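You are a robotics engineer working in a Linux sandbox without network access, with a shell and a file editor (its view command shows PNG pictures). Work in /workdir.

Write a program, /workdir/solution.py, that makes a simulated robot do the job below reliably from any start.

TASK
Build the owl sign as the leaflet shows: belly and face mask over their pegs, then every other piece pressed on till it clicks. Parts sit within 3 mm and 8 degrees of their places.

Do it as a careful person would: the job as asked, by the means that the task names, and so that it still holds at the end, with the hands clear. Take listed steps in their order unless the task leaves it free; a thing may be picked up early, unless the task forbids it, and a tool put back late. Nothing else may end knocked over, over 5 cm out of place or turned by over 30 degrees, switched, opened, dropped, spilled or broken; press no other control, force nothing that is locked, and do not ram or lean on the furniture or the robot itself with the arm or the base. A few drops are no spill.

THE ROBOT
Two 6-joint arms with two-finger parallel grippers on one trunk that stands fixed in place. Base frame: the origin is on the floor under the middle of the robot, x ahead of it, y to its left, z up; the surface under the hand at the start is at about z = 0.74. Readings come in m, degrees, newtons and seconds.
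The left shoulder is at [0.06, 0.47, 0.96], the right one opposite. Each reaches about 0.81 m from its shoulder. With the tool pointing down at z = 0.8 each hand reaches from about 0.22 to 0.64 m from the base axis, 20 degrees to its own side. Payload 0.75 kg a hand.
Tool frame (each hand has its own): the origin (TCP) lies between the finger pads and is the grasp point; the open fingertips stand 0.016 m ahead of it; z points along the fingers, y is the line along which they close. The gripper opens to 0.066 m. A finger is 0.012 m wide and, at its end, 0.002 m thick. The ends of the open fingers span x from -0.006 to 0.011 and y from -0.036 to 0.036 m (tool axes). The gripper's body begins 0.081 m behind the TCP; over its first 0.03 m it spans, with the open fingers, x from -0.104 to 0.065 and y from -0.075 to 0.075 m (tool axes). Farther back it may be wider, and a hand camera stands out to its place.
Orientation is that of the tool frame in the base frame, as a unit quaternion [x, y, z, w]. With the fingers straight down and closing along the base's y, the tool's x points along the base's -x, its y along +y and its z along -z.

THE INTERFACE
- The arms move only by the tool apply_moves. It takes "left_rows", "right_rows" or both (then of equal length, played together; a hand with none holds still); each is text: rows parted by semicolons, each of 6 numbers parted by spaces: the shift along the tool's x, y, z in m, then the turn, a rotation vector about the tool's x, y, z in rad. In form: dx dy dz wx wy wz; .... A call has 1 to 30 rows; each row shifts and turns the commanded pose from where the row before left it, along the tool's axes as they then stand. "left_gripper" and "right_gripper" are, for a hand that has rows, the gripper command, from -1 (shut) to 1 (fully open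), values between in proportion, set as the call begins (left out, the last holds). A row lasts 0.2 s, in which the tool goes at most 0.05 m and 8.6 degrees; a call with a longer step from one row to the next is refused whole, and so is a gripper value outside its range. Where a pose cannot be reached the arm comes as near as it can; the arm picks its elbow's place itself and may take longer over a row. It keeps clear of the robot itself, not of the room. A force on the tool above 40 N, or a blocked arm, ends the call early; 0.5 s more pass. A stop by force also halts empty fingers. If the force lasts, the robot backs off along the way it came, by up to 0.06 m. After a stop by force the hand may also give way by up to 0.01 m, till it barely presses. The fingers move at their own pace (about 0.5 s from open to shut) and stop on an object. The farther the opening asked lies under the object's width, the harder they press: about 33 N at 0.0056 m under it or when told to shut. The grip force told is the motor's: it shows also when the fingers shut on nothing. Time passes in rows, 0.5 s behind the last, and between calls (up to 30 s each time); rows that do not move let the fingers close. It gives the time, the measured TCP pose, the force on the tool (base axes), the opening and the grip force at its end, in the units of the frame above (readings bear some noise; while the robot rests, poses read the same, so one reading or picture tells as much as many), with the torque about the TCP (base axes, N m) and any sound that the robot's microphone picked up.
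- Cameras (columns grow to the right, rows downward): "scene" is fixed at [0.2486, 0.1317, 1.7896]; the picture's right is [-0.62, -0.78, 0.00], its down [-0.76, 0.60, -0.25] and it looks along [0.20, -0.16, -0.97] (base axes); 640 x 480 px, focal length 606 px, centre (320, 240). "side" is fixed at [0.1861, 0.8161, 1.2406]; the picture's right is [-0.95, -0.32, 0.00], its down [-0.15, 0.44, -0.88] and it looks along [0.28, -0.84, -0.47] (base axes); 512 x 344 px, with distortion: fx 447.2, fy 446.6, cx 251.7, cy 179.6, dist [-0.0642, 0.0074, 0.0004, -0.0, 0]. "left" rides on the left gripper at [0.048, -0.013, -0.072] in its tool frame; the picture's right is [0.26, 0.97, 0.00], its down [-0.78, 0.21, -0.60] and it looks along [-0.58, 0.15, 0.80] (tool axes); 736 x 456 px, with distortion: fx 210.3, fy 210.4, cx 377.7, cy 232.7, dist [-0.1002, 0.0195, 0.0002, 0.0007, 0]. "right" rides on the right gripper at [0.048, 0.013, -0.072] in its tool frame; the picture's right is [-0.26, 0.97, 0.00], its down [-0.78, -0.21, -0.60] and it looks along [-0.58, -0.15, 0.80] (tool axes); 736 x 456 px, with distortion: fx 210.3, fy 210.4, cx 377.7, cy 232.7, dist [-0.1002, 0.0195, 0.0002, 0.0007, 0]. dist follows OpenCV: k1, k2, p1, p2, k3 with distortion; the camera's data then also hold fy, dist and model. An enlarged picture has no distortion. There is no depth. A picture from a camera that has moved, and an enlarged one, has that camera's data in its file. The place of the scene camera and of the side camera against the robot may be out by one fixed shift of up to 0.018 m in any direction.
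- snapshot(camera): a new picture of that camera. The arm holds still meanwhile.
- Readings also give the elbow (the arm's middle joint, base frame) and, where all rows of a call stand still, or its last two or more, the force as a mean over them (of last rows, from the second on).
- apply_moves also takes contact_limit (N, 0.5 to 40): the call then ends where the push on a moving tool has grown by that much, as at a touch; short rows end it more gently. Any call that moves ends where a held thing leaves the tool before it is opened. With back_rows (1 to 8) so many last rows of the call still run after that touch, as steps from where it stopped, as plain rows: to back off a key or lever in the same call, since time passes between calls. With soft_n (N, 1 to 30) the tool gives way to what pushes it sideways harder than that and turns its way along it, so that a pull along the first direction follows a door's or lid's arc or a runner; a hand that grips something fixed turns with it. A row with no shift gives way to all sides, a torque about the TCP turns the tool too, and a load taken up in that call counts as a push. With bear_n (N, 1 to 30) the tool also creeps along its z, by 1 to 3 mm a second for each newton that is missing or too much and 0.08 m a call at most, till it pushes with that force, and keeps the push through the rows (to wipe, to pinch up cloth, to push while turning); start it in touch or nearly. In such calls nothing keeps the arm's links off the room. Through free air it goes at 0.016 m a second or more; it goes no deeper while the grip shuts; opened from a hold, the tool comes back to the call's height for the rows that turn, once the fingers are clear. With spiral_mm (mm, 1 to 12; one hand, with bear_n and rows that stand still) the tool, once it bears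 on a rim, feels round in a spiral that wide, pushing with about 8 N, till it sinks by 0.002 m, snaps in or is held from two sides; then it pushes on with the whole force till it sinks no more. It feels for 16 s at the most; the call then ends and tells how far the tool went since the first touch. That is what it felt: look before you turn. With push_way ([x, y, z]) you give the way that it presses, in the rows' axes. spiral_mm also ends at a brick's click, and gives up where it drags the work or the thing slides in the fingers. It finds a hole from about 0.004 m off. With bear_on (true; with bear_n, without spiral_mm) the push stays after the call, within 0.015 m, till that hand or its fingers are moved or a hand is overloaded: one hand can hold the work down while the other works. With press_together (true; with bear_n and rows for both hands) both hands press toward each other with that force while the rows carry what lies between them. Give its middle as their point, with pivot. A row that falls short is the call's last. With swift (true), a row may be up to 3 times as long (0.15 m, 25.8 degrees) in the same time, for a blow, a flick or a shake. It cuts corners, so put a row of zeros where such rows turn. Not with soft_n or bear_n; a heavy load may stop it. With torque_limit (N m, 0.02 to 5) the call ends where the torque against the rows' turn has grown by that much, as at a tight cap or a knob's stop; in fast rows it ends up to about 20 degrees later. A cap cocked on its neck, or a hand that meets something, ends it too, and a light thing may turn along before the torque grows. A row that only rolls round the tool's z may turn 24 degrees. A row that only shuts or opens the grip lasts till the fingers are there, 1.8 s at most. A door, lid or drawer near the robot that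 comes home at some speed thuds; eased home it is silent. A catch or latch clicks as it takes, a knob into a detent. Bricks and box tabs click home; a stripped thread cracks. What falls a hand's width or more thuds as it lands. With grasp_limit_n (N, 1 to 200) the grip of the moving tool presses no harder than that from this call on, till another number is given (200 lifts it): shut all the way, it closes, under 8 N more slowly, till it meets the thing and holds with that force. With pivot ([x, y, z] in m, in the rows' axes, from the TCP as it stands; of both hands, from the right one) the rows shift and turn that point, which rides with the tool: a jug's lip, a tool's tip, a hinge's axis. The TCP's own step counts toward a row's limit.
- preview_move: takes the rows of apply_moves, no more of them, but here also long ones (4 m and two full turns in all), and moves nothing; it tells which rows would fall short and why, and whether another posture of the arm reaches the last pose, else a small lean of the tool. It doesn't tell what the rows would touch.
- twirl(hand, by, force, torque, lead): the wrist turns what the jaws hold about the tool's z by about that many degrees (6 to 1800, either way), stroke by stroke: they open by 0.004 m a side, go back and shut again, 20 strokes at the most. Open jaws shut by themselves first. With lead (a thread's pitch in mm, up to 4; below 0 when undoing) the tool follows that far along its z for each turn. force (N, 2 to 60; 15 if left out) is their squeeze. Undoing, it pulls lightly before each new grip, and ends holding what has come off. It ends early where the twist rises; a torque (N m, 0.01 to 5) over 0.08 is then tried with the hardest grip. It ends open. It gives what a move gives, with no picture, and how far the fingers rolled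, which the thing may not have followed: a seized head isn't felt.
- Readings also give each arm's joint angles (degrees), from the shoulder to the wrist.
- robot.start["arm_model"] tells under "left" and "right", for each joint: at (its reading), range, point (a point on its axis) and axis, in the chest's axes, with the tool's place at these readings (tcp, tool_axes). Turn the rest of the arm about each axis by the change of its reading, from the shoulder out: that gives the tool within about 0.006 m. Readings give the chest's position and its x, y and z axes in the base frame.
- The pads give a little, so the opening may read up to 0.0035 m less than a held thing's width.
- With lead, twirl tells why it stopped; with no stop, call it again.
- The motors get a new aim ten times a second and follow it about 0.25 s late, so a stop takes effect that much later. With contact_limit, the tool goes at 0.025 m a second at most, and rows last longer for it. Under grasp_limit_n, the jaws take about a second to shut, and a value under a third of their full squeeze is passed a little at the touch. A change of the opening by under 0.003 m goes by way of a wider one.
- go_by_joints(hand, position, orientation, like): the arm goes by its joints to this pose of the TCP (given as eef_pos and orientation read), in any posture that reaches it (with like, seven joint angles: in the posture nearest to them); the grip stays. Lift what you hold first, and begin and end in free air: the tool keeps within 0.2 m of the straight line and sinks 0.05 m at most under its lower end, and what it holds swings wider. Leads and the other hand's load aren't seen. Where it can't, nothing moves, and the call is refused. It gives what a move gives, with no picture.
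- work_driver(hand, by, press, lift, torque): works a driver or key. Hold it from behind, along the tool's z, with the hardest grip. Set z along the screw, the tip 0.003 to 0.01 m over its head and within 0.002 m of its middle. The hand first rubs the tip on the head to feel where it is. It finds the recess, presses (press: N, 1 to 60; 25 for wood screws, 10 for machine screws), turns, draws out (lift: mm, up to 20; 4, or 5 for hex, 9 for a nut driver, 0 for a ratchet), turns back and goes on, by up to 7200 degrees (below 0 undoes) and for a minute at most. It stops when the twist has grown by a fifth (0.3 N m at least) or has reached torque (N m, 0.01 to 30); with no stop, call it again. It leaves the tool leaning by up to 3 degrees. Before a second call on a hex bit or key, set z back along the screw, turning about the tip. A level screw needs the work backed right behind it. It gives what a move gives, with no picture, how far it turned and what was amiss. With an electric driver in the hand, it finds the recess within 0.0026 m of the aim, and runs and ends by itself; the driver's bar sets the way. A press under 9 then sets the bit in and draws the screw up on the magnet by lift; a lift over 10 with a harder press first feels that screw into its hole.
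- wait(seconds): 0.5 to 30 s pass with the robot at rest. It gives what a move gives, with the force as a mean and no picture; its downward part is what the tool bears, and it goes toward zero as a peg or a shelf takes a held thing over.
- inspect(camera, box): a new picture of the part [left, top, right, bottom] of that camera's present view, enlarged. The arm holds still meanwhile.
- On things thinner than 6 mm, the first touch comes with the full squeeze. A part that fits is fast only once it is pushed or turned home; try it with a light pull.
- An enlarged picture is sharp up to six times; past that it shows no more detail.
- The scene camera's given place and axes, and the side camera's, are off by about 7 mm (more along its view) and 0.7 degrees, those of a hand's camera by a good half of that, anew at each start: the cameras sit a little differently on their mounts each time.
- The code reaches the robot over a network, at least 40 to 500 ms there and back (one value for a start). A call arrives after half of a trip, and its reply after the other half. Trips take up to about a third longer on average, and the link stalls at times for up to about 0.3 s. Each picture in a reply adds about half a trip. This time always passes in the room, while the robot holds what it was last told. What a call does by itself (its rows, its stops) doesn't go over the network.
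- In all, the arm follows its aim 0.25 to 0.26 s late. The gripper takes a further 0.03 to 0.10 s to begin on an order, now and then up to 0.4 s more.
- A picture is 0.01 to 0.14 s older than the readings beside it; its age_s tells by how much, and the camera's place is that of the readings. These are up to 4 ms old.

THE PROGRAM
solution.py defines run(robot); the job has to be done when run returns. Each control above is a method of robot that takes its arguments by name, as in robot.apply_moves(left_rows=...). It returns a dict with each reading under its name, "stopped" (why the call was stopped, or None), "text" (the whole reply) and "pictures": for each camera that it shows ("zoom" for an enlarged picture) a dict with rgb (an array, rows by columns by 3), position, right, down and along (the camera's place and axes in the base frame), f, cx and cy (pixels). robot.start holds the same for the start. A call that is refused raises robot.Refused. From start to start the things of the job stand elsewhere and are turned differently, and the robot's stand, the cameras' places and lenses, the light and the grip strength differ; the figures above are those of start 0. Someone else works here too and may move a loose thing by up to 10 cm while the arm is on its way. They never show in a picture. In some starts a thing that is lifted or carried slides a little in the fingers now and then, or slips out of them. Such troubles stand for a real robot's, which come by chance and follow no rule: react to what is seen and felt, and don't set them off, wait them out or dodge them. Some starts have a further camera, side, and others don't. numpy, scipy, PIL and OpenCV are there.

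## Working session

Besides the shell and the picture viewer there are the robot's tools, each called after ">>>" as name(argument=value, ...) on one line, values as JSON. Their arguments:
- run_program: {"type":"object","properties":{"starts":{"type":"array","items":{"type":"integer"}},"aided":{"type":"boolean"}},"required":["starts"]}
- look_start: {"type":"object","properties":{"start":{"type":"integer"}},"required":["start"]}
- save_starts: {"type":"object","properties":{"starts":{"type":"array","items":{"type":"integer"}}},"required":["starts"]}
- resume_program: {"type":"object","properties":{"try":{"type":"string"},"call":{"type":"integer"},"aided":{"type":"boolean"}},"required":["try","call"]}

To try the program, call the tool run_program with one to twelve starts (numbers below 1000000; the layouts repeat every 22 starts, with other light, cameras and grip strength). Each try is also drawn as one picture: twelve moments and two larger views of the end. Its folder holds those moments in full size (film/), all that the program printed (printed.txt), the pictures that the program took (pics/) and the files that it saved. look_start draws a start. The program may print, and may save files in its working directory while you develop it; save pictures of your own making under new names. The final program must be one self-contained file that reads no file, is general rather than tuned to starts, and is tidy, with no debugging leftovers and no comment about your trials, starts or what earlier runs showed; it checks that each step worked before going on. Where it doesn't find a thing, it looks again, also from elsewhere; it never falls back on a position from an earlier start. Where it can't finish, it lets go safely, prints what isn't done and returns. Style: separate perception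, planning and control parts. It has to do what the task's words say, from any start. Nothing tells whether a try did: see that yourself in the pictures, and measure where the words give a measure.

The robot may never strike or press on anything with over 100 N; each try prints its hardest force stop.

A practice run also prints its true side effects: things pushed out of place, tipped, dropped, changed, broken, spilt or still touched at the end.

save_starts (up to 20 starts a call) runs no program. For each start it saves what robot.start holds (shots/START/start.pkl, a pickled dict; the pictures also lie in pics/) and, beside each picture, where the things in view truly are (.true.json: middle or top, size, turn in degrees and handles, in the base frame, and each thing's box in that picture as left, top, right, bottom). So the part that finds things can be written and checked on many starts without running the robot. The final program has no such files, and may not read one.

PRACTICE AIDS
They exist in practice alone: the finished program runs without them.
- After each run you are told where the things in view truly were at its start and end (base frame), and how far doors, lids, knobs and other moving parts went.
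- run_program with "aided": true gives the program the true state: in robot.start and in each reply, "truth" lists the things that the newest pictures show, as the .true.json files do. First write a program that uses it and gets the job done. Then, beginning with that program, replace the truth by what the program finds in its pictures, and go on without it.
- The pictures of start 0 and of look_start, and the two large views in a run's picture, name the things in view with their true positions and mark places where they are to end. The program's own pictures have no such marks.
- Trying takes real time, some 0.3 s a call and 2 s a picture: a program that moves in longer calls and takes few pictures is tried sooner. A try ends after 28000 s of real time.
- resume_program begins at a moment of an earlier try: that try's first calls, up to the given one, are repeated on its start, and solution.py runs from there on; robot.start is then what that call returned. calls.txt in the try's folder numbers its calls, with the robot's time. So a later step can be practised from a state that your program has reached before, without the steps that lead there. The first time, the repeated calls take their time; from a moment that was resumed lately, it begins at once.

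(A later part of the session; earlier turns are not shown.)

```bash
cd /workdir && cat src/e_kinematics.py src/f_world.py src/g_planner.py
```

```text
# ----------------------------------------------------------------------------
# Planning: the arms' kinematics
# ----------------------------------------------------------------------------

WRIST_TO_TOOL = np.array([[0.0, 0, 1], [0, 1, 0], [-1, 0, 0]])
ELBOW_OFFSET = np.arctan2(0.06, 0.3)
PLATFORM_FRONT, PLATFORM_TOP = 0.2, 0.82


def about(axis, angles):
    """Turns about the x, y or z axis, one for each angle."""
    angles = np.asarray(angles, float)
    i, j = (axis + 1) % 3, (axis + 2) % 3
    matrices = np.zeros(angles.shape + (3, 3))
    matrices[..., axis, axis] = 1
    matrices[..., i, i] = matrices[..., j, j] = np.cos(angles)
    matrices[..., j, i], matrices[..., i, j] = np.sin(angles), -np.sin(angles)
    return matrices


def tool_axes(heading, lean):
    """Fingers down, leaning toward the heading; with a lean above 0 the camera is on the low side."""
    return about(2, heading) @ about(1, -np.asarray(lean)) @ np.diag([-1.0, 1, -1])


class Chain:
    """Waist, shoulder, elbow, forearm roll, wrist pitch and wrist roll of one arm."""

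    def __init__(self, model, chest):
        points = np.array(model["point"]) + chest
        self.shoulder = points[1]
        self.upper, self.fore = norm(points[3] - points[1]), norm(points[5] - points[3])
        self.hand = norm(np.array(model["tcp"]) + chest - points[5])
        self.limits = np.radians(np.delete(model["range"], 2, 0))

    def forward(self, joints):
        waist, shoulder, elbow, roll, pitch, twist = np.moveaxis(joints, -1, 0)
        upper = about(2, waist) @ about(1, shoulder + ELBOW_OFFSET - np.pi / 2)
        fore = about(2, waist) @ about(1, shoulder + elbow - np.pi / 2)
        axes = fore @ about(0, roll) @ about(1, pitch) @ about(0, twist) @ WRIST_TO_TOOL
        position = self.shoulder + self.upper * upper[..., 0] + self.fore * fore[..., 0] + self.hand * axes[..., 2]
        return make_pose(position, axes)

    def joints(self, poses):
        wrist = poses[..., :3, 3] - self.hand * poses[..., :3, 2] - self.shoulder
        waist = np.arctan2(wrist[..., 1], wrist[..., 0])
        bend = np.arccos(np.clip((norm(wrist) ** 2 - self.upper ** 2 - self.fore ** 2)
                                 / (2 * self.upper * self.fore), -1, 1))
        rise = (np.arctan2(wrist[..., 2], norm(wrist[..., :2]))
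                + np.arctan2(self.fore * np.sin(bend), self.upper + self.fore * np.cos(bend)))
        fore = about(2, waist) @ about(1, bend - rise)
        m = np.swapaxes(fore, -1, -2) @ poses[..., :3, :3] @ WRIST_TO_TOOL.T
        return np.stack([waist, np.pi / 2 - rise - ELBOW_OFFSET, bend + ELBOW_OFFSET,
                         np.arctan2(m[..., 1, 0], -m[..., 2, 0]), np.arccos(np.clip(m[..., 0, 0], -1, 1)),
                         np.arctan2(m[..., 0, 1], m[..., 0, 2])], -1)

    def strain(self, joints):
        """A cost that grows as postures near the arm's bounds; it is infinite for those beyond."""
        hand = apply_each(self.forward(joints), HAND_POINTS)
        gap = np.maximum(hand[..., 0] - PLATFORM_FRONT, hand[..., 2] - PLATFORM_TOP).min(-1)
        joints = np.degrees(joints)
        bend, roll, pitch = joints[..., 2] - np.degrees(ELBOW_OFFSET), np.abs(joints[..., 3]), joints[..., 4]
        margin = np.minimum(joints - np.degrees(self.limits[:, 0]), np.degrees(self.limits[:, 1]) - joints).min(-1)
        cost = (np.maximum(50 - bend, 0) / 22) ** 2 + (np.maximum(32 - pitch, 0) / 12) ** 2 + (roll / 70) ** 2
        cost += (np.maximum(18 - margin, 0) / 10) ** 2 + (np.maximum(0.03 - gap, 0) / 0.015) ** 2
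        return np.where((bend > 18) & (pitch > 14) & (roll < 105) & (margin > 7) & (gap > 0.012), cost, np.inf)


class Calibration:
    """The errors of an arm's joint readings, base and camera mount, learnt from views of the plaque."""

    SPREAD = np.r_[np.radians([1.5, 0.7, 0.7, 4, 4, 4]), [20 * MM] * 3, [4 * MM] * 3, np.radians([0.4] * 3)]
    NOISE = np.r_[[0.4 * MM] * 3, np.radians([0.12] * 3)]

    def __init__(self, chain, given_mount):
        self.chain, self.given_mount = chain, given_mount
        self.errors, self.sightings = np.zeros(15), []

    @property
    def mount(self):
        return nudged(self.given_mount, self.errors[9:])

    def tool(self, joints):
        """Where the tool is at these joint readings."""
        return shifted(self.chain.forward(joints + self.errors[:6]), self.errors[6:9])

    def joints(self, poses):
        """What the joints read when the tool is at these poses."""
        return self.chain.joints(shifted(poses, -self.errors[6:9])) - self.errors[:6]

    def learn(self, joints, seen, plaque):
        """Add a sighting of the plaque in the camera's frame. Returns the worst misfit, in units of the noise."""
        self.sightings.append((joints, seen, plaque))

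        def misfits(scaled):
            self.errors = scaled * self.SPREAD
            gaps = [difference(self.tool(q) @ self.mount @ local, known) for q, local, known in self.sightings]
            return np.r_[np.ravel(gaps / self.NOISE), scaled]
        return np.abs(misfits(least_squares(misfits, self.errors / self.SPREAD).x)).max()


# ----------------------------------------------------------------------------
# Planning: what is known of the table
# ----------------------------------------------------------------------------

class Piece:
    def __init__(self, kind, pose):
        self.kind, self.pose = kind, pose

    @property
    def middle(self):
        return apply(self.pose, self.kind.middle)

    def solid(self):
        return self.kind.solid(self.pose)


class World:
    """The poses of the things on the table, and which of the leaflet's steps are done."""

    def __init__(self, plaque, board, leaflet):
        self.plaque, self.board, self.leaflet = plaque, board, leaflet
        self.table = board[2, 3] - BOARD_THICKNESS
        self.loose, self.done = [], []

    def standing(self, without=None):
        """The solids that may hide edges from a camera."""
        return ([apply(self.plaque, stud) for stud in PLAQUE_STUDS]
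                + [kind.solid(self.plaque @ place) for kind, place in self.done]
                + [piece.solid() for piece in self.loose if piece is not without])

    def relief(self, without=None):
        ground = [apply(self.board, BOARD_SLAB)] + [apply(self.plaque, layer) for layer in PLAQUE_LAYERS]
        return Relief(self.table, ground + self.standing(without))

    def leaflet_gap(self, points):
        """How far the nearest of each set of points stays from the leaflet, which leans back."""
        x, y, z = np.moveaxis(apply(inverse(self.leaflet), points), -1, 0)
        return np.maximum(LEAFLET_SLOPE * z - x, np.abs(y) - LEAFLET_HALF_WIDTH).min(-1)


class Relief:
    """The height of whatever stands on the table, on a millimetre grid."""

    LOW, HIGH = np.array([0.05, -0.75]), np.array([0.95, 0.75])

    def __init__(self, table, solids):
        self.heights = np.full(((self.HIGH - self.LOW) / MM).astype(int)[::-1], table, np.float32)
        for rings in solids:
            cells = self.cells(rings)
            corner, (width, height) = cells.min((0, 1)), np.ptp(cells, axis=(0, 1)) + 1
            covered = np.zeros((height, width), np.uint8)
            for ring in cells - corner:
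                cv2.fillPoly(covered, [ring], 1)
            top = rings[np.argmax(rings[..., 2].mean(1))]
            a, b, c = np.linalg.lstsq(with_z((top[:, :2] - self.LOW) / MM - corner, 1.0), top[:, 2], rcond=None)[0]
            plane = np.clip(a * np.arange(width) + b * np.arange(height)[:, None] + c, table, rings[..., 2].max())
            patch = self.heights[corner[1]:corner[1] + height, corner[0]:corner[0] + width]
            np.maximum(patch, plane * covered, out=patch)

    def cells(self, points):
        return np.clip(np.rint((points[..., :2] - self.LOW) / MM), 0,
                       np.array(self.heights.shape[::-1]) - 1).astype(np.int32)

    def at(self, points):
        cells = self.cells(points)
        return self.heights[cells[..., 1], cells[..., 0]]

    def widened(self, margin):
        wider = copy.copy(self)
        wider.heights = cv2.dilate(self.heights, np.ones((2 * round(margin / MM) + 1,) * 2, np.uint8))
        return wider

    def clearance(self, points):
        """How far the lowest of each set of points lies over what is under it."""
        return np.min(points[..., 2] - self.at(points), -1)


# ----------------------------------------------------------------------------
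# Planning: grasps, places to put a piece down, pressing poses and paths
# ----------------------------------------------------------------------------

# For each kind: where the fingertips' middle may go in mm, the direction of closing in degrees, and a cost.
GRIPS = {
    BELLY: [((0, 0), angle, abs(angle) / 40) for angle in (-24, -12, 0, 12, 24)],
    MASK: [((29 * side, 0), 90 + side * angle, max(0, abs(angle - 12) - 15) / 20)
           for side in (-1, 1) for angle in (-6, 3, 12, 21, 30, 38)],
    RIGHT_WING: [((-0.5, y), 0, abs(y - 6) / 12) for y in (-2, 6, 11)],
    LEFT_WING: [((0.5, y), 0, abs(y - 6) / 12) for y in (-2, 6, 11)],
    BEAK: [((-0.9 * side, 3.2), -25.6 * side, 0) for side in (-1, 1)] + [((0, 7.2), 0, 0.4), ((0, 0), 90, 1.0)],
    EYE: [((0, 0), angle, 0) for angle in range(0, 180, 15)],
    MOON: [((9, -3.1), 161.1, 0)] + [((0, 0), 71.1 + angle, 0.3 + abs(angle) / 20) for angle in (-10, 0, 10)],
    BRANCH: [((x, 0), 90, (x / 55) ** 2) for x in (-60, -45, -30, -15, 0, 15, 30, 40)],
}
LEANS = np.radians(np.arange(-40, 46, 5))
FINGER_ROOM = 5 * MM
TRAVEL_ROOM = 20 * MM
REGRASP_COST = 3.0


def tool_at(tip, axes):
    """The tool's pose with the middle of its fingertips at this point."""
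    return make_pose(tip - axes @ TIP, axes)


class Grasps:
    """All ways to hold a kind of piece: the tool's pose in the piece's frame, the width held and a cost."""

    def __init__(self, kind):
        poses, widths, costs = [], [], []
        lowest = (4 if kind is BELLY else 2) * MM - THICKNESS
        for point, angle, cost in GRIPS[kind]:
            frame = flat_pose(*np.multiply(point, MM), 0, np.radians(angle - 90))
            ring = apply(inverse(frame), kind.ring)
            span = ring[np.abs(ring[:, 0]) < TIP_HALF_WIDTH, 1]
            for heading, lean in itertools.product((0, np.pi), LEANS):
                height = lowest + (0.8 if kind is BELLY else 1) * TIP_HALF_WIDTH * abs(np.sin(lean))
                poses.append(frame @ tool_at((0, (span.max() + span.min()) / 2, height), tool_axes(heading, lean)))
                widths.append(np.ptp(span))
                costs.append(cost + 0.5 * (lean / 0.5) ** 2)
        self.poses, self.widths, self.costs = np.array(poses), np.array(widths), np.array(costs)


GRASPS = {kind: Grasps(kind) for kind in KINDS}


def opening_for(width):
    return np.minimum(width + 2 * FINGER_ROOM, FULL_OPENING)


def release_height(kind):
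    """How far over its seat a piece may be let go."""
    return {BELLY: 4 * MM, MASK: 5 * MM}.get(kind, 2 * MM)


class Pick:
    """A planned grasp: which arm, the tool's pose, the width it closes on, and the cost of the whole step."""

    def __init__(self, cost=np.inf, arm=None, pose=None, width=0.0):
        self.cost, self.arm, self.pose, self.width = cost, arm, pose, width


class Planner:
    """Chooses how to bring one piece to its place, given the table as it is."""

    def __init__(self, world, arms, piece, place):
        self.world, self.arms, self.piece, self.kind = world, arms, piece, piece.kind
        self.goal = world.plaque @ place
        self.relief = world.relief(without=piece)
        self.near, self.far = self.relief.widened(2 * MM), self.relief.widened(8 * MM)
        self.grasps = GRASPS[self.kind]

    def hand_cost(self, arm, poses):
        """The cost of the arm's posture and of the room left under the hand."""
        cost = np.maximum(arm.strain(poses), arm.strain(shifted(poses, 0.04 * UP)))
        usable = np.isfinite(cost)
        hand = apply_each(poses[usable], HAND_POINTS)
        room = np.minimum(self.far.clearance(hand), self.world.leaflet_gap(hand) - 0.01)
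        cost[usable] += np.where(room > 3 * MM, (np.maximum(0.02 - room, 0) / 0.012) ** 2, np.inf)
        return cost

    def sight_cost(self, arm, poses, normal):
        slant = angle_between(poses[..., :3, :3] @ (arm.mount[:3, 3] - TIP), normal)
        return np.where(slant < np.radians(73), (np.maximum(slant - 0.6, 0) / 0.5) ** 2, np.inf)

    def placing_cost(self, arm, grasps, widths):
        poses = shifted(self.goal @ grasps, release_height(self.kind) * UP)
        dip = -self.relief.clearance(apply_each(poses, finger_points(widths + 3 * MM)))
        close = -self.near.clearance(apply_each(poses, finger_points(widths + 3 * MM)))
        cost = np.where(dip < 3 * MM, np.maximum(dip, 0) / MM + 0.15 * np.maximum(close, 0) / MM, np.inf)
        return cost + self.hand_cost(arm, poses) + 1.5 * self.sight_cost(arm, poses, UP)

    def picking(self, arm):
        """For each grasp, the tool's best pose at the piece as it lies, and its cost."""
        grasps, normal = self.grasps, self.piece.pose[:3, 2]
        fingers = finger_points(opening_for(grasps.widths))
        best_cost, best_poses = np.full(len(grasps.costs), np.inf), self.piece.pose @ grasps.poses
        for step in (0, -4.5 * MM, 4.5 * MM):
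            poses = self.piece.pose @ grasps.poses
            rolls = np.cross(poses[:, :3, 1], normal) * np.arcsin(step / grasps.widths)[:, None]
            poses = shifted(turned_about(poses, rolls, apply_each(poses, TIP[None])[:, 0]), abs(step) / 2 * normal)
            rise = np.maximum(1.5 * MM - self.near.clearance(apply_each(poses, fingers)), 0)
            poses = shifted(poses, rise[:, None] * UP)
            cost = np.where(rise + abs(step) < 5 * MM, (rise / MM) ** 2 / 6 + abs(step) / MM / 3, np.inf)
            cost += grasps.costs + self.hand_cost(arm, poses) + 0.5 * self.sight_cost(arm, poses, normal)
            better = cost < best_cost
            best_cost[better], best_poses[better] = cost[better], poses[better]
        return best_poses, best_cost

    def onward_costs(self):
        return {arm: self.placing_cost(arm, self.grasps.poses, self.grasps.widths) for arm in self.arms}

    def rests(self):
        """Free, flat places for the piece to lie, and the cost of going on from each."""
        grid = np.stack(np.meshgrid(np.arange(0.27, 0.64, 0.03), np.arange(-0.42, 0.43, 0.04)), -1).reshape(-1, 2)
        spots = with_z(grid, self.relief.at(grid) + THICKNESS)
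        spots = spots[spots[:, 2] < self.world.board[2, 3] + THICKNESS + MM]
        turns = np.array([flat_pose(0, 0, 0, yaw) @ make_pose(-self.kind.middle) for yaw in np.arange(12) * np.pi / 6])
        poses = np.concatenate([shifted(turns, spot) for spot in spots])
        ring = self.kind.ring[::3]
        around = np.vstack([ring + margin * unit(with_z(slope(self.kind.shape, ring[:, :2] / MM), 0.0))
                            for margin in (-8 * MM, 0, 8 * MM, 16 * MM, 24 * MM)])
        heights = self.relief.at(apply_each(poses, around)) - poses[:, None, 2, 3] + THICKNESS
        poses = poses[(heights.max(1) < MM) & (heights[:, :3 * len(ring)].min(1) > -MM)]
        cost = np.full(len(poses), np.inf)
        for arm, onward in self.onward_costs.items():
            total = onward + self.grasps.costs
            for index in np.argsort(total)[:10]:
                if np.isfinite(total[index]):
                    cost = np.minimum(cost, total[index] + self.hand_cost(arm, poses @ self.grasps.poses[index]))
        cost += 2 * (norm(poses[:, :2, 3] - self.piece.pose[:2, 3]) + norm(poses[:, :2, 3] - self.goal[:2, 3]))
        order = np.argsort(cost)[:400]
        return poses[order], cost[order]

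    def best_rest(self, arm, grasp):
        """The best place to lay the piece down when it is held like this, and the cost from there on."""
        poses, onward = self.rests
        cost = onward + self.hand_cost(arm, poses @ grasp)
        return (cost.min(), poses[np.argmin(cost)]) if len(cost) else (np.inf, None)

    def pick(self, favourite=None):
        """The best grasp, for bringing the piece straight to its place or by way of a rest."""
        options, best = [], Pick()
        for arm in self.arms:
            poses, cost = self.picking(arm)
            if favourite is not None:
                turning = angle_between(poses[:, :3, 0], favourite.pose[:3, 0])
                cost += np.minimum(2 * turning, 1.5) if arm is favourite.arm else 3
            options.append((arm, poses, cost))
            total = cost + self.onward_costs[arm]
            index = np.argmin(total)
            if total[index] < best.cost:
                best = Pick(total[index], arm, poses[index], self.grasps.widths[index])
        for arm, poses, cost in options:
            for index in np.argsort(cost)[:12]:
                if cost[index] + REGRASP_COST < best.cost:
                    total = cost[index] + REGRASP_COST + self.best_rest(arm, self.grasps.poses[index])[0]
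                    if total < best.cost:
                        best = Pick(total, arm, poses[index], self.grasps.widths[index])
        return best


def tools_at(point, leans):
    """Poses with the fingertips at the point, for all headings and these leans."""
    headings, leans = np.meshgrid(np.arange(24) * np.pi / 12, leans)
    return tool_at(point, tool_axes(headings.ravel(), leans.ravel()))


def calibration_poses(world, arm, count):
    """Poses that view the plaque with the wrist in very different postures."""
    poses = tools_at(world.plaque[:3, 3], np.radians(np.arange(-30, 31, 10)))
    poses = shifted(poses, -0.095 * poses[:, :3, 2])
    poses = np.concatenate([shifted(poses, step * unit(arm.chain.shoulder - poses[0, :3, 3]) * (1, 1, 0))
                            for step in (0, 0.04, 0.08)])
    eyes = (poses @ arm.mount)[:, :3, 3] - world.plaque[:3, 3]
    cost = arm.strain(poses) + 3 * angle_between(eyes, UP) ** 2 + 20 * np.maximum(0.12 - eyes[:, 2], 0)
    cost += np.repeat([0, 0.4, 1.0], len(poses) // 3)
    cost[world.leaflet_gap(apply_each(poses, HAND_POINTS)) < 0.04] = np.inf
    wrists = arm.calibration.joints(poses)[:, 3:] * (1.5, 2.5, 1)
    chosen = [np.argmin(cost)]
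    while len(chosen) < count:
        novelty = norm(wrists[:, None] - wrists[chosen]).min(1)
        chosen.append(np.argmin(cost - 3 * novelty))
    return poses[sorted(chosen, key=lambda index: abs(wrists[index, 2] - wrists[chosen[0], 2]))]


def pressing_pose(world, arms, point):
    """The arm and pose for pressing on this point with the shut fingertips, as upright as can be."""
    relief = world.relief().widened(8 * MM)
    poses = tools_at(point, LEANS)
    hand = apply_each(poses, HAND_POINTS)
    room = np.minimum(relief.clearance(hand), world.leaflet_gap(hand) - 0.01)
    cost = np.where(room > 8 * MM, (angle_between(poses[:, :3, 2], -UP) / 0.35) ** 2, np.inf)
    costs = [cost + np.maximum(arm.strain(poses), arm.strain(shifted(poses, 0.04 * UP))) + arm.is_parked
             for arm in arms]
    arm, index = np.unravel_index(np.argmin(costs), np.shape(costs))
    return arms[arm], poses[index]


def travel_path(world, arm, goal, load=None):
    """Poses from the tool's to the goal that pass over everything, keeping a held piece as level as can be."""
    start, end = arm.joints, arm.calibration.joints(goal)
    count = 3 + int(np.abs(end - start).max() / np.radians(5))
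    shares = np.linspace(0, 1, count)[:, None]
    sweep = arm.calibration.tool(start + shares * (end - start))
    points = np.vstack([finger_points(arm.opening), HAND_POINTS])
    righting = np.zeros((count, 3))
    if load is not None:
        points = np.vstack([points, apply(load.pose, load.kind.ring[::3] - THICKNESS * UP)])
        normals = (sweep @ load.pose)[:, :3, 2]
        righting = np.cross(normals, unit(normals[0] + shares * (normals[-1] - normals[0])))
    relief = world.relief().widened(0.018)
    inward, arch = unit((arm.chain.shoulder - sweep[:, :3, 3]) * (1, 1, 0)), np.sqrt(4 * shares * (1 - shares))
    options = []
    for levelling, pull, rise in itertools.product((1, 0.5, 0) if load else (0,), (0, 0.03, 0.07, 0.12), (0, 0.06)):
        poses = shifted(turned_about(sweep, levelling * righting, sweep[:, :3, 3]), arch * (pull * inward + rise * UP))
        lift = maximum_filter1d(np.maximum(TRAVEL_ROOM - relief.clearance(apply_each(poses, points)), 0), 3)
        poses = shifted(poses, lift[:, None] * UP)
        gap = world.leaflet_gap(apply_each(poses, points))
        jump = np.abs(np.diff(arm.calibration.joints(poses), axis=0)).max()
        cost = (np.minimum(arm.strain(poses), 30).mean() + 10 * (pull + rise) + 300 * np.maximum(0.03 - gap, 0).mean()
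                + 10 * (1 - levelling) * norm(righting).max() + 100 * (jump > 0.6))
        options.append((cost, poses))
    return [*min(options, key=lambda option: option[0])[1], goal]
```

```bash
cd /workdir && cat src/h_arm.py src/i_task.py dev/exp7.py dev/debug.py dev/build.sh
```

```text
# ----------------------------------------------------------------------------
# Control: one arm
# ----------------------------------------------------------------------------

class Setback(Exception):
    """A step did not go as planned; it can be tried again."""


class Arm:
    """Moves the tool to poses of the room, making up for false readings and for the joints' sag and friction."""

    # A joint rests at its aim plus SAG, less PLAY if it has been rising and plus PLAY if it has been falling.
    SAG = np.radians([0, 0.5, -0.2, 0, 0.3, 0])
    PLAY = np.radians([0.13, 0.7, 0.2, 0.12, 0.15, 0.12])
    REVERSAL = np.radians([0.1, 0.4, 0.4, 0.3, 0.3, 0.3])
    WEIGHTS = np.array([1, 1, 0.6, 0.06, 0.06, 0.06])

    def __init__(self, robot, side):
        self.robot, self.side = robot, side
        self.chain = Chain(robot.start["arm_model"][side], robot.start["chest position"])
        self.camera = Camera(robot, side)
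        self.read(robot.start)
        self.calibration = Calibration(self.chain,
                                       inverse(self.chain.forward(self.joints)) @ self.camera.lens.given_pose)
        self.aim, self.way, self.is_parked = self.joints, np.zeros(6), False

    def read(self, reply):
        axes = Rotation.from_quat(reply[f"{self.side}_orientation"]).as_matrix()
        self.joints = self.chain.joints(make_pose(reply[f"{self.side}_eef_pos"], axes))
        self.opening = reply[f"{self.side}_gripper_width"]
        self.force = np.array(reply[f"{self.side}_ft_force"])

    @property
    def pose(self):
        return self.calibration.tool(self.joints)

    @property
    def mount(self):
        return self.calibration.mount

    def strain(self, poses):
        return self.chain.strain(self.calibration.joints(poses))

    def look(self, points):
        """An enlarged picture of these points, with the fingers blocked out."""
        pixels = self.camera.pixels(apply(inverse(self.pose @ self.mount), points))
        view = self.camera.enlarge(pixels.min(0), pixels.max(0))
        self.joints = self.chain.joints(view.given_pose @ inverse(self.calibration.given_mount))
        view.pose = self.pose @ self.mount
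        fingers = [apply(self.pose, rings) for rings in finger_solids(self.opening)]
        view.blocked = view.cover(fingers, margin=2 + int(0.015 * view.focal[0]))
        return view

    def play(self, steps, opening=None, **options):
        """Send rows, each a change of pose in the tool's axes."""
        rows = ";".join(" ".join(f"{value:.6f}" for value in (*step[:3, 3], *turn_vector(step[:3, :3])))
                        for step in steps)
        if opening is not None:
            options[f"{self.side}_gripper"] = float(np.clip(2 * opening / FULL_OPENING - 1, -1, 1))
        reply = self.robot.apply_moves(**{f"{self.side}_rows": rows}, **options)
        self.read(reply)
        return reply

    def aim_for(self, joints):
        return joints - self.SAG + self.PLAY * self.way

    def drive(self, aims, opening=None, touching=False):
        """Command these joint angles, one a row. Only while touching does the aim run ahead of the arm."""
        commands = subdivided(self.chain.forward(np.array([self.aim, *aims])), 0.045, 0.14)
        steps = inverse(commands[:-1]) @ commands[1:]
        self.is_parked = False
        for first in range(0, len(steps), 30):
            reply = self.play(steps[first:first + 30], opening)
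            if reply["stopped"] or "out of reach" in reply["text"]:
                self.aim = self.aim_for(self.joints)
                raise Setback(f"the {self.side} arm did not get through: {reply['stopped'] or 'out of reach'}")
        self.aim = aims[-1] if touching else self.aim_for(self.joints)
        return reply

    def follow(self, poses, pace, opening=None):
        """Go through the poses, by at most pace a row, taking up each joint's play where it turns back."""
        path = self.calibration.joints(subdivided([self.pose, *poses], pace))
        path = np.vstack([path[:-1], path[-2] + np.outer((0.6, 0.9, 1), path[-1] - path[-2])])
        aims = []
        for before, joints in zip(path, path[1:]):
            self.way = np.clip(self.way + (joints - before) / self.REVERSAL, -1, 1)
            aims.append(self.aim_for(joints))
        self.drive(aims, opening)

    def creep(self, pose, drop, touching=False):
        """A slow step down by drop at most, which takes out most of the sideways error. The shoulder never rises."""
        here = self.pose
        effects = np.array([difference(self.calibration.tool(self.joints + probe), here) / 1e-4
                            for probe in 1e-4 * np.eye(6)])
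        wanted = 0.65 * difference(pose, here)
        wanted[2] = np.clip(pose[2, 3] - here[2, 3], -drop, 0)
        move = lsq_linear(np.vstack([(effects * self.WEIGHTS).T, 0.03 * np.eye(6)]),
                          np.r_[wanted * self.WEIGHTS, np.zeros(6)], (np.where(np.arange(6) == 1, 0, -1), 1), "bvls").x
        way, self.way = self.way, np.clip(self.way + move / self.REVERSAL, -1, 1)
        shares = np.linspace(0, 1, 3 + int(-wanted[2] / (3 * MM)))[1:]
        return self.drive(self.aim + np.outer(shares, move + self.PLAY * (self.way - way)), touching=touching)

    def miss(self, pose):
        """How far the tool is to the side of the pose, counting its turn too."""
        return norm(difference(self.pose, pose) * self.WEIGHTS * (1, 1, 0, 1, 1, 1))

    def height_over(self, pose):
        return self.pose[2, 3] - pose[2, 3]

    def approach(self, pose, tolerance, opening=None):
        """Come down to just over the pose, and in line with it."""
        self.follow([shifted(pose, 14 * MM * UP), shifted(pose, 7 * MM * UP)], 8 * MM, opening)
        for _ in range(8):
            if self.miss(pose) < tolerance and self.height_over(pose) < 4 * MM:
                return
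            self.creep(pose, np.clip(self.height_over(pose) - 3 * MM, 1.5 * MM, 8 * MM))
        if self.miss(pose) > 2.5 * tolerance:
            raise Setback(f"the {self.side} arm does not settle")

    def lower(self, pose, step):
        """Step down to the pose, pressing only lightly on what is in the way. Returns the height left."""
        stalls = 0
        while self.height_over(pose) > MM and stalls < 3:
            before = self.height_over(pose)
            self.creep(pose, step, touching=True)
            stalls += 1 if before - self.height_over(pose) < 0.3 * min(step, before) else -0.5 * (stalls > 0)
        return self.height_over(pose)

    def grip(self, opening, rows=4):
        return self.play([np.eye(4)] * rows, opening)

    def bear(self, force, rows):
        """Press straight down with this force while the rows last."""
        way = np.round(-self.pose[2, :3], 4).tolist()
        reply = self.play([np.eye(4)] * rows, bear_n=force, push_way=way)
        self.aim = self.aim_for(self.joints)
        return reply


# ----------------------------------------------------------------------------
# The job
# ----------------------------------------------------------------------------

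PLAQUE_TOP = 0.759
LOOK_HEIGHT = 45 * MM


class Builder:
    def __init__(self, robot):
        self.arms = [Arm(robot, side) for side in ("left", "right")]
        self.scene = Camera(robot, "scene")
        self.scene_pose = None
        self.world = None

    def park(self, arm):
        if not arm.is_parked:
            goal = make_pose((0.25, np.copysign(0.53, arm.chain.shoulder[1]), 1.02), tool_axes(0.0, 0.0))
            arm.follow(travel_path(self.world, arm, goal) if self.world else [goal], 0.04, FULL_OPENING)
            arm.is_parked = True

    def travel(self, arm, goal, load=None, opening=None):
        for other in self.arms:
            if other is not arm:
                self.park(other)
        arm.follow(travel_path(self.world, arm, goal, load), 0.02 if load else 0.03, opening)

    def survey(self):
        for arm in self.arms:
            self.park(arm)
        corners = np.array([(x, y, 0.75) for x in (0.2, 0.8) for y in (-0.52, 0.52)])
        view = self.scene.mosaic(apply(inverse(self.scene.lens.given_pose), corners), 2.2)
        if self.world is None:
            plaque = find_plaque(view, PLAQUE_TOP).pose
            level = flat_pose(*view.on_level(view.project(plaque[:3, 3]), PLAQUE_TOP), yaw_of(plaque))
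            self.scene_pose = view.pose = level @ inverse(plaque) @ view.pose
            board = find_board(view, PLAQUE_TOP - THICKNESS)
            self.world = World(level, board, find_leaflet(view, board[2, 3] - BOARD_THICKNESS))
        view.pose = self.scene_pose
        world = self.world

        def allowed(point):
            return (BASE(apply(inverse(world.plaque), point)[:2] / MM) > 0
                    and LEAFLET(apply(inverse(world.leaflet), point)[:2] / MM) > 0)
        wanted = [kind for kind, _ in STEPS[len(world.done):]]
        world.loose = []
        for _, kind, pose in find_pieces(set(wanted), view, PLAQUE_TOP - 3 * MM, allowed):
            if kind in wanted:
                wanted.remove(kind)
                world.loose.append(Piece(kind, pose))

    def see_plaque(self, arm, doubt, solids=()):
        view = arm.look(apply(self.world.plaque, PLAQUE_LAYERS[0][1] * 1.1))
        view.blocked = view.cover(solids, margin=6)
        return view, refine_plaque(view, self.world.plaque, self.world.standing(), doubt)

    def calibrate(self, arm):
        for rank, pose in enumerate(calibration_poses(self.world, arm, 5)):
            self.travel(arm, pose)
            view, fit = self.see_plaque(arm, (12 if rank == 0 else 7) * MM)
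            if fit.support > 0.5:
                arm.calibration.learn(arm.joints, inverse(view.pose) @ fit.pose, self.world.plaque)

    def see_piece(self, arm, piece):
        view = arm.look(piece.middle + (piece.kind.radius + 0.015) * np.vstack([np.eye(3)[:2], -np.eye(3)[:2]]))
        score, pose = refine_piece(piece.kind, [view], piece.pose, self.world.standing(piece), 5 * MM)
        if score < 0.5:
            raise Setback(f"the {piece.kind.name} is not where it was")
        piece.pose = pose

    def see_load(self, arm, load):
        kind = load.kind
        view = arm.look(apply(arm.pose @ load.pose, kind.middle + (kind.ring - kind.middle) * (1 + 0.008 / kind.radius)))
        fit = fit_edges(kind.model, [view], arm.pose @ load.pose, 4 * MM, [0.004, 0.004, 0.003, 0.1, 0.1, 0.2])
        load.pose = inverse(arm.pose) @ fit.pose
        return fit

    def take(self, piece, place):
        pick = None
        for _ in range(3):
            seen_from = pick
            pick = Planner(self.world, self.arms, piece, place).pick(pick)
            if pick.arm is None:
                raise Setback(f"no grasp of the {piece.kind.name} is within reach")
            if seen_from and seen_from.arm is pick.arm and pick.arm.miss(pick.pose) < 0.02:
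                break
            self.travel(pick.arm, shifted(pick.pose, LOOK_HEIGHT * UP), opening=FULL_OPENING)
            self.see_piece(pick.arm, piece)
        arm = pick.arm
        closing = pick.pose[:3, 1]
        back = unit(UP - closing[2] * closing)
        arm.approach(shifted(pick.pose, 10 * MM * back), 1.5 * MM, opening_for(pick.width))
        arm.lower(shifted(pick.pose, 5 * MM * back), 7 * MM)
        arm.lower(pick.pose, 4 * MM)
        arm.grip(0.0, 5)
        self.world.loose.remove(piece)
        load = Piece(piece.kind, inverse(arm.pose) @ piece.pose)
        if abs(arm.opening - pick.width) > 7 * MM:
            raise Setback(f"the fingers missed the {piece.kind.name}")
        arm.follow([shifted(arm.pose, 30 * MM * UP)], 6 * MM)
        self.see_load(arm, load)
        return arm, load

    def lay_down(self, arm, load, rest):
        over = lambda height: shifted(rest @ inverse(load.pose), height * UP)
        self.travel(arm, over(0.02), load)
        arm.follow([over(7 * MM)], 5 * MM)
        arm.lower(over(0), 4 * MM)
        piece = Piece(load.kind, rest)
        self.world.loose.append(piece)
        self.let_go(arm, 2 * FINGER_ROOM)
        return piece

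    def let_go(self, arm, room):
        arm.grip(arm.opening + room)
        arm.follow([shifted(arm.pose, LOOK_HEIGHT * UP)], 6 * MM)

    def fetch(self, piece, place):
        """Get the piece into a hand in such a way that it can be put in its place."""
        for _ in range(4):
            arm, load = self.take(piece, place)
            planner = Planner(self.world, self.arms, Piece(load.kind, arm.pose @ load.pose), place)
            grasp = inverse(load.pose)
            direct = planner.placing_cost(arm, grasp[None], np.array([arm.opening]))[0]
            if direct < 2 * REGRASP_COST:
                return arm, load
            onward, rest = planner.best_rest(arm, grasp)
            if direct < onward + REGRASP_COST:
                return arm, load
            piece = self.lay_down(arm, load, rest if np.isfinite(onward) else piece.pose)
        raise Setback(f"no way of holding the {piece.kind.name} reaches its place")

    def hover(self, arm, load, place):
        kind = load.kind
        pegs = (18 if kind is MASK else 8) * MM
        over = lambda height: shifted(self.world.plaque @ place @ inverse(load.pose), height * UP)
        self.travel(arm, over(pegs + 0.025), load)
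        self.see_load(arm, load)
        view, fit = self.see_plaque(arm, 4 * MM, [kind.solid(arm.pose @ load.pose)])
        self.world.plaque = fit.pose
        arm.approach(over(pegs + MM), MM)
        return over


def run(robot):
    b = Builder(robot); b.survey()
    for arm in b.arms: b.calibrate(arm)
    for kind, place in STEPS:
        b.survey() if kind is LEFT_WING else 0
        piece = [p for p in b.world.loose if p.kind is kind][0]
        arm, load = b.fetch(piece, place)
        over = b.hover(arm, load, place)
        L('left', arm.lower(over(release_height(kind)), 2.5 * MM))
        if kind in (RIGHT_WING, EYE, BRANCH):
            for f in (4, 8, 12, 18, 25): arm.bear(f, 10)
        b.let_go(arm, 5 * MM)
        pc = Piece(kind, b.world.plaque @ place); b.see_piece(arm, pc); L('seat', dd(inverse(b.world.plaque) @ pc.pose, place))
        if kind in (LEFT_WING, BEAK, MOON):
            arm, pose = pressing_pose(b.world, b.arms, apply(b.world.plaque @ place, kind.sockets.mean(0) + THICKNESS * UP))
            b.world.done.append((kind, place))
            b.travel(arm, shifted(pose, 0.025 * UP), opening=0.0)
            arm.approach(shifted(pose, 0.005 * UP), 1.5 * MM)
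            for f in (4, 8, 12, 18, 25): arm.bear(f, 10)
            arm.follow([shifted(arm.pose, 0.04 * UP)], 5 * MM); arm.grip(FULL_OPENING); b.world.done.pop()
            b.see_piece(arm, pc); L('seat', dd(inverse(b.world.plaque) @ pc.pose, place))
        b.world.done.append((kind, place))


# ---- dev hooks -------------------------------------------------------------
import pickle, sys, time, os
np.set_printoptions(precision=1, suppress=True, linewidth=200)
LOGF = open('out.txt', 'w'); DUMP = []; NOW = {'t': 0, 'n': 0, 'truth': None}
def L(*a): LOGF.write(f"{NOW['n']:4d} {NOW['t']:6.1f} " + ' '.join(str(x) for x in a) + '\n'); LOGF.flush()
def dd(a, b):
    d = difference(a, b); return np.r_[d[:3] * 1e3, np.degrees(d[3:])]
def callers(skip=2, n=3):
    f = sys._getframe(skip); names = []
    while f and len(names) < n:
        if not f.f_code.co_name.startswith(('<', 'w_')): names.append(f.f_code.co_name)
        f = f.f_back
    return '<'.join(names)
class Spy:
    def __init__(s, robot): s.__dict__['r'] = robot
    def __getattr__(s, name):
        f = getattr(s.r, name)
        if not callable(f) or name == 'Refused': return f
        def w_call(**k):
            r = f(**k); NOW['n'] += 1; NOW['t'] = r.get('time', NOW['t']); NOW['truth'] = r.get('truth', NOW['truth'])
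            extra = [l for l in r['text'].split('\n') if not l.startswith(('left_', 'right_', 'time', 'chest')) and 'joints allow' not in l]
            if name == 'apply_moves' and extra: L('  TEXT', extra, r['stopped'])
            return r
        return w_call
def wrap(owner, name):
    def deco(g):
        old = getattr(owner, name) if owner else globals()[name]
        def w_new(*a, **k): return g(old, *a, **k)
        if owner: setattr(owner, name, w_new)
        else: globals()[name] = w_new
    return deco
@wrap(Arm, 'follow')
def w_follow(old, arm, poses, *a, **k):
    try: return old(arm, poses, *a, **k)
    finally: L(' mv', arm.side[0], callers(), 'p', arm.pose[:3, 3] * 1e3, 'err', dd(arm.pose, poses[-1]), 'F', arm.force, f'w {arm.opening*1e3:.1f}')
@wrap(Arm, 'creep')
def w_creep(old, arm, pose, *a, **k):
    try: return old(arm, pose, *a, **k)
    finally: L(' cr', arm.side[0], callers(n=2), 'err', dd(arm.pose, pose), 'F', arm.force, f'w {arm.opening*1e3:.1f}')
@wrap(Arm, 'grip')
def w_grip(old, arm, *a, **k):
    r = old(arm, *a, **k); L(' grip', arm.side[0], callers(), 'p', arm.pose[:3, 3] * 1e3, 'F', arm.force, f'w {arm.opening*1e3:.1f}', r[arm.side + '_grip_force']); return r
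@wrap(Arm, 'bear')
def w_bear(old, arm, *a, **k):
    p = arm.pose; r = old(arm, *a, **k); L(' bear', a, 'moved', dd(arm.pose, p), 'p', arm.pose[:3, 3] * 1e3, 'F', arm.force); return r
def overlay(tag, view, model, pose, solids=(), guess=None):
    im = view.rgb.astype(np.uint8)[:, :, ::-1].copy(); blocked = view.cover(solids)
    cv2.drawContours(im, cv2.findContours(blocked, cv2.RETR_LIST, cv2.CHAIN_APPROX_NONE)[0], -1, (255, 255, 0), 1)
    e = Edges(view, blocked, model, pose, .001)
    if len(e.index):
        for p, a, b, s in zip(view.project(apply(pose, e.points)), e.misses(pose), e.strength, e.scale):
            cv2.circle(im, tuple(np.rint(p * 16).astype(int).tolist()), 20, (0, 255, 0) if abs(a) < max(1, .00025 * s) and b > .3 else (0, 0, 255), -1, cv2.LINE_AA, 4)
    cv2.putText(im, f"{NOW['n']} {tag}", (4, 18), 0, .6, (255, 0, 255), 2)
    name = f"o{NOW['n']:04d}_{tag.split()[0]}"
    cv2.imwrite(name + '.jpg', im, [cv2.IMWRITE_JPEG_QUALITY, 80])
    d = dict(view.__dict__); d['rgb'] = cv2.imencode('.png', view.rgb.astype(np.uint8))[1]; d['blocked'] = cv2.imencode('.png', view.blocked)[1]
    DUMP.append(dict(n=NOW['n'], tag=tag, view=d, pose=pose, guess=guess, solids=[np.float32(s) for s in solids], truth=NOW['truth']))
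@wrap(None, 'refine_plaque')
def w_rp(old, view, guess, solids, doubt):
    t = time.process_time(); f = old(view, guess, solids, doubt); move = f.pose @ inverse(guess)
    L('plaque', callers(), f'sup {f.support:.2f} n {f.count} e {f.error:.2f}', 'moved', dd(f.pose, guess), f'{time.process_time()-t:.1f}s')
    overlay('plaque', view, PLAQUE, f.pose, [apply(move, s) for s in solids], guess); return f
@wrap(None, 'refine_piece')
def w_rq(old, kind, views, guess, solids, reach):
    t = time.process_time(); m, p = old(kind, views, guess, solids, reach)
    L('piece', kind.name, callers(), f'merit {m:.2f}', 'moved', dd(p, guess), 'at', p[:3, 3] * 1e3, f'tilt {np.degrees(tilt_of(p)):.1f} {time.process_time()-t:.1f}s')
    overlay('piece ' + kind.name, views[-1], kind.model, p, solids, guess); return m, p
@wrap(Calibration, 'learn')
def w_learn(old, c, *a):
    r = old(c, *a); L('learn', f'{r:.1f}', np.degrees(c.errors[:6]), c.errors[6:12] * 1e3, np.degrees(c.errors[12:])); return r
@wrap(Planner, 'pick')
def w_pick(old, p, *a):
    t = time.process_time(); b = old(p, *a)
    L('pick', p.kind.name, f'cost {b.cost:.1f}', *((b.arm.side, 'q', np.degrees(b.arm.calibration.joints(b.pose)).round(), 'tip', apply(inverse(p.piece.pose) @ b.pose, TIP) * 1e3, f'lean {np.degrees(np.arcsin(-b.pose[2,0])):.0f} w {b.width*1e3:.1f}') if b.arm else ()), f'{time.process_time()-t:.1f}s'); return b
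@wrap(Builder, 'see_load')
def w_load(old, b, arm, load):
    before = arm.pose @ load.pose; views = []; look = arm.look
    arm.look = lambda p: views.append(look(p)) or views[-1]
    try: f = old(b, arm, load)
    finally: del arm.look
    L('load', load.kind.name, f'sup {f.support:.2f} n {f.count} e {f.error:.2f}', 'moved', dd(f.pose, before), f'tilt {np.degrees(tilt_of(f.pose)):.1f}', 'tip', apply(inverse(load.pose), TIP) * 1e3)
    overlay('load ' + load.kind.name, views[-1], load.kind.model, f.pose, guess=before); return f
@wrap(Builder, 'survey')
def w_survey(old, b, *a, **k):
    r = old(b, *a, **k); w = b.world
    L('survey', 'plaque', w.plaque[:3, 3] * 1e3, f'{np.degrees(yaw_of(w.plaque)):.1f}', *[f'{p.kind.name} {p.middle*1e3} t{np.degrees(tilt_of(p.pose)):.0f};' for p in w.loose]); return r
_run = run
def run(robot):
    try: _run(Spy(robot))
    except BaseException:
        import traceback; L(traceback.format_exc()); print('CRASH', traceback.format_exc()[-200:])
    finally: pickle.dump(DUMP, open('dump.pkl', 'wb'))
#!/bin/bash
# build.sh [extra files...] : solution.py = src + extras
cd /workdir; cat src/*.py "$@" > solution.py; python3 -c "import ast;ast.parse(open('solution.py').read())" && wc -l solution.py
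```

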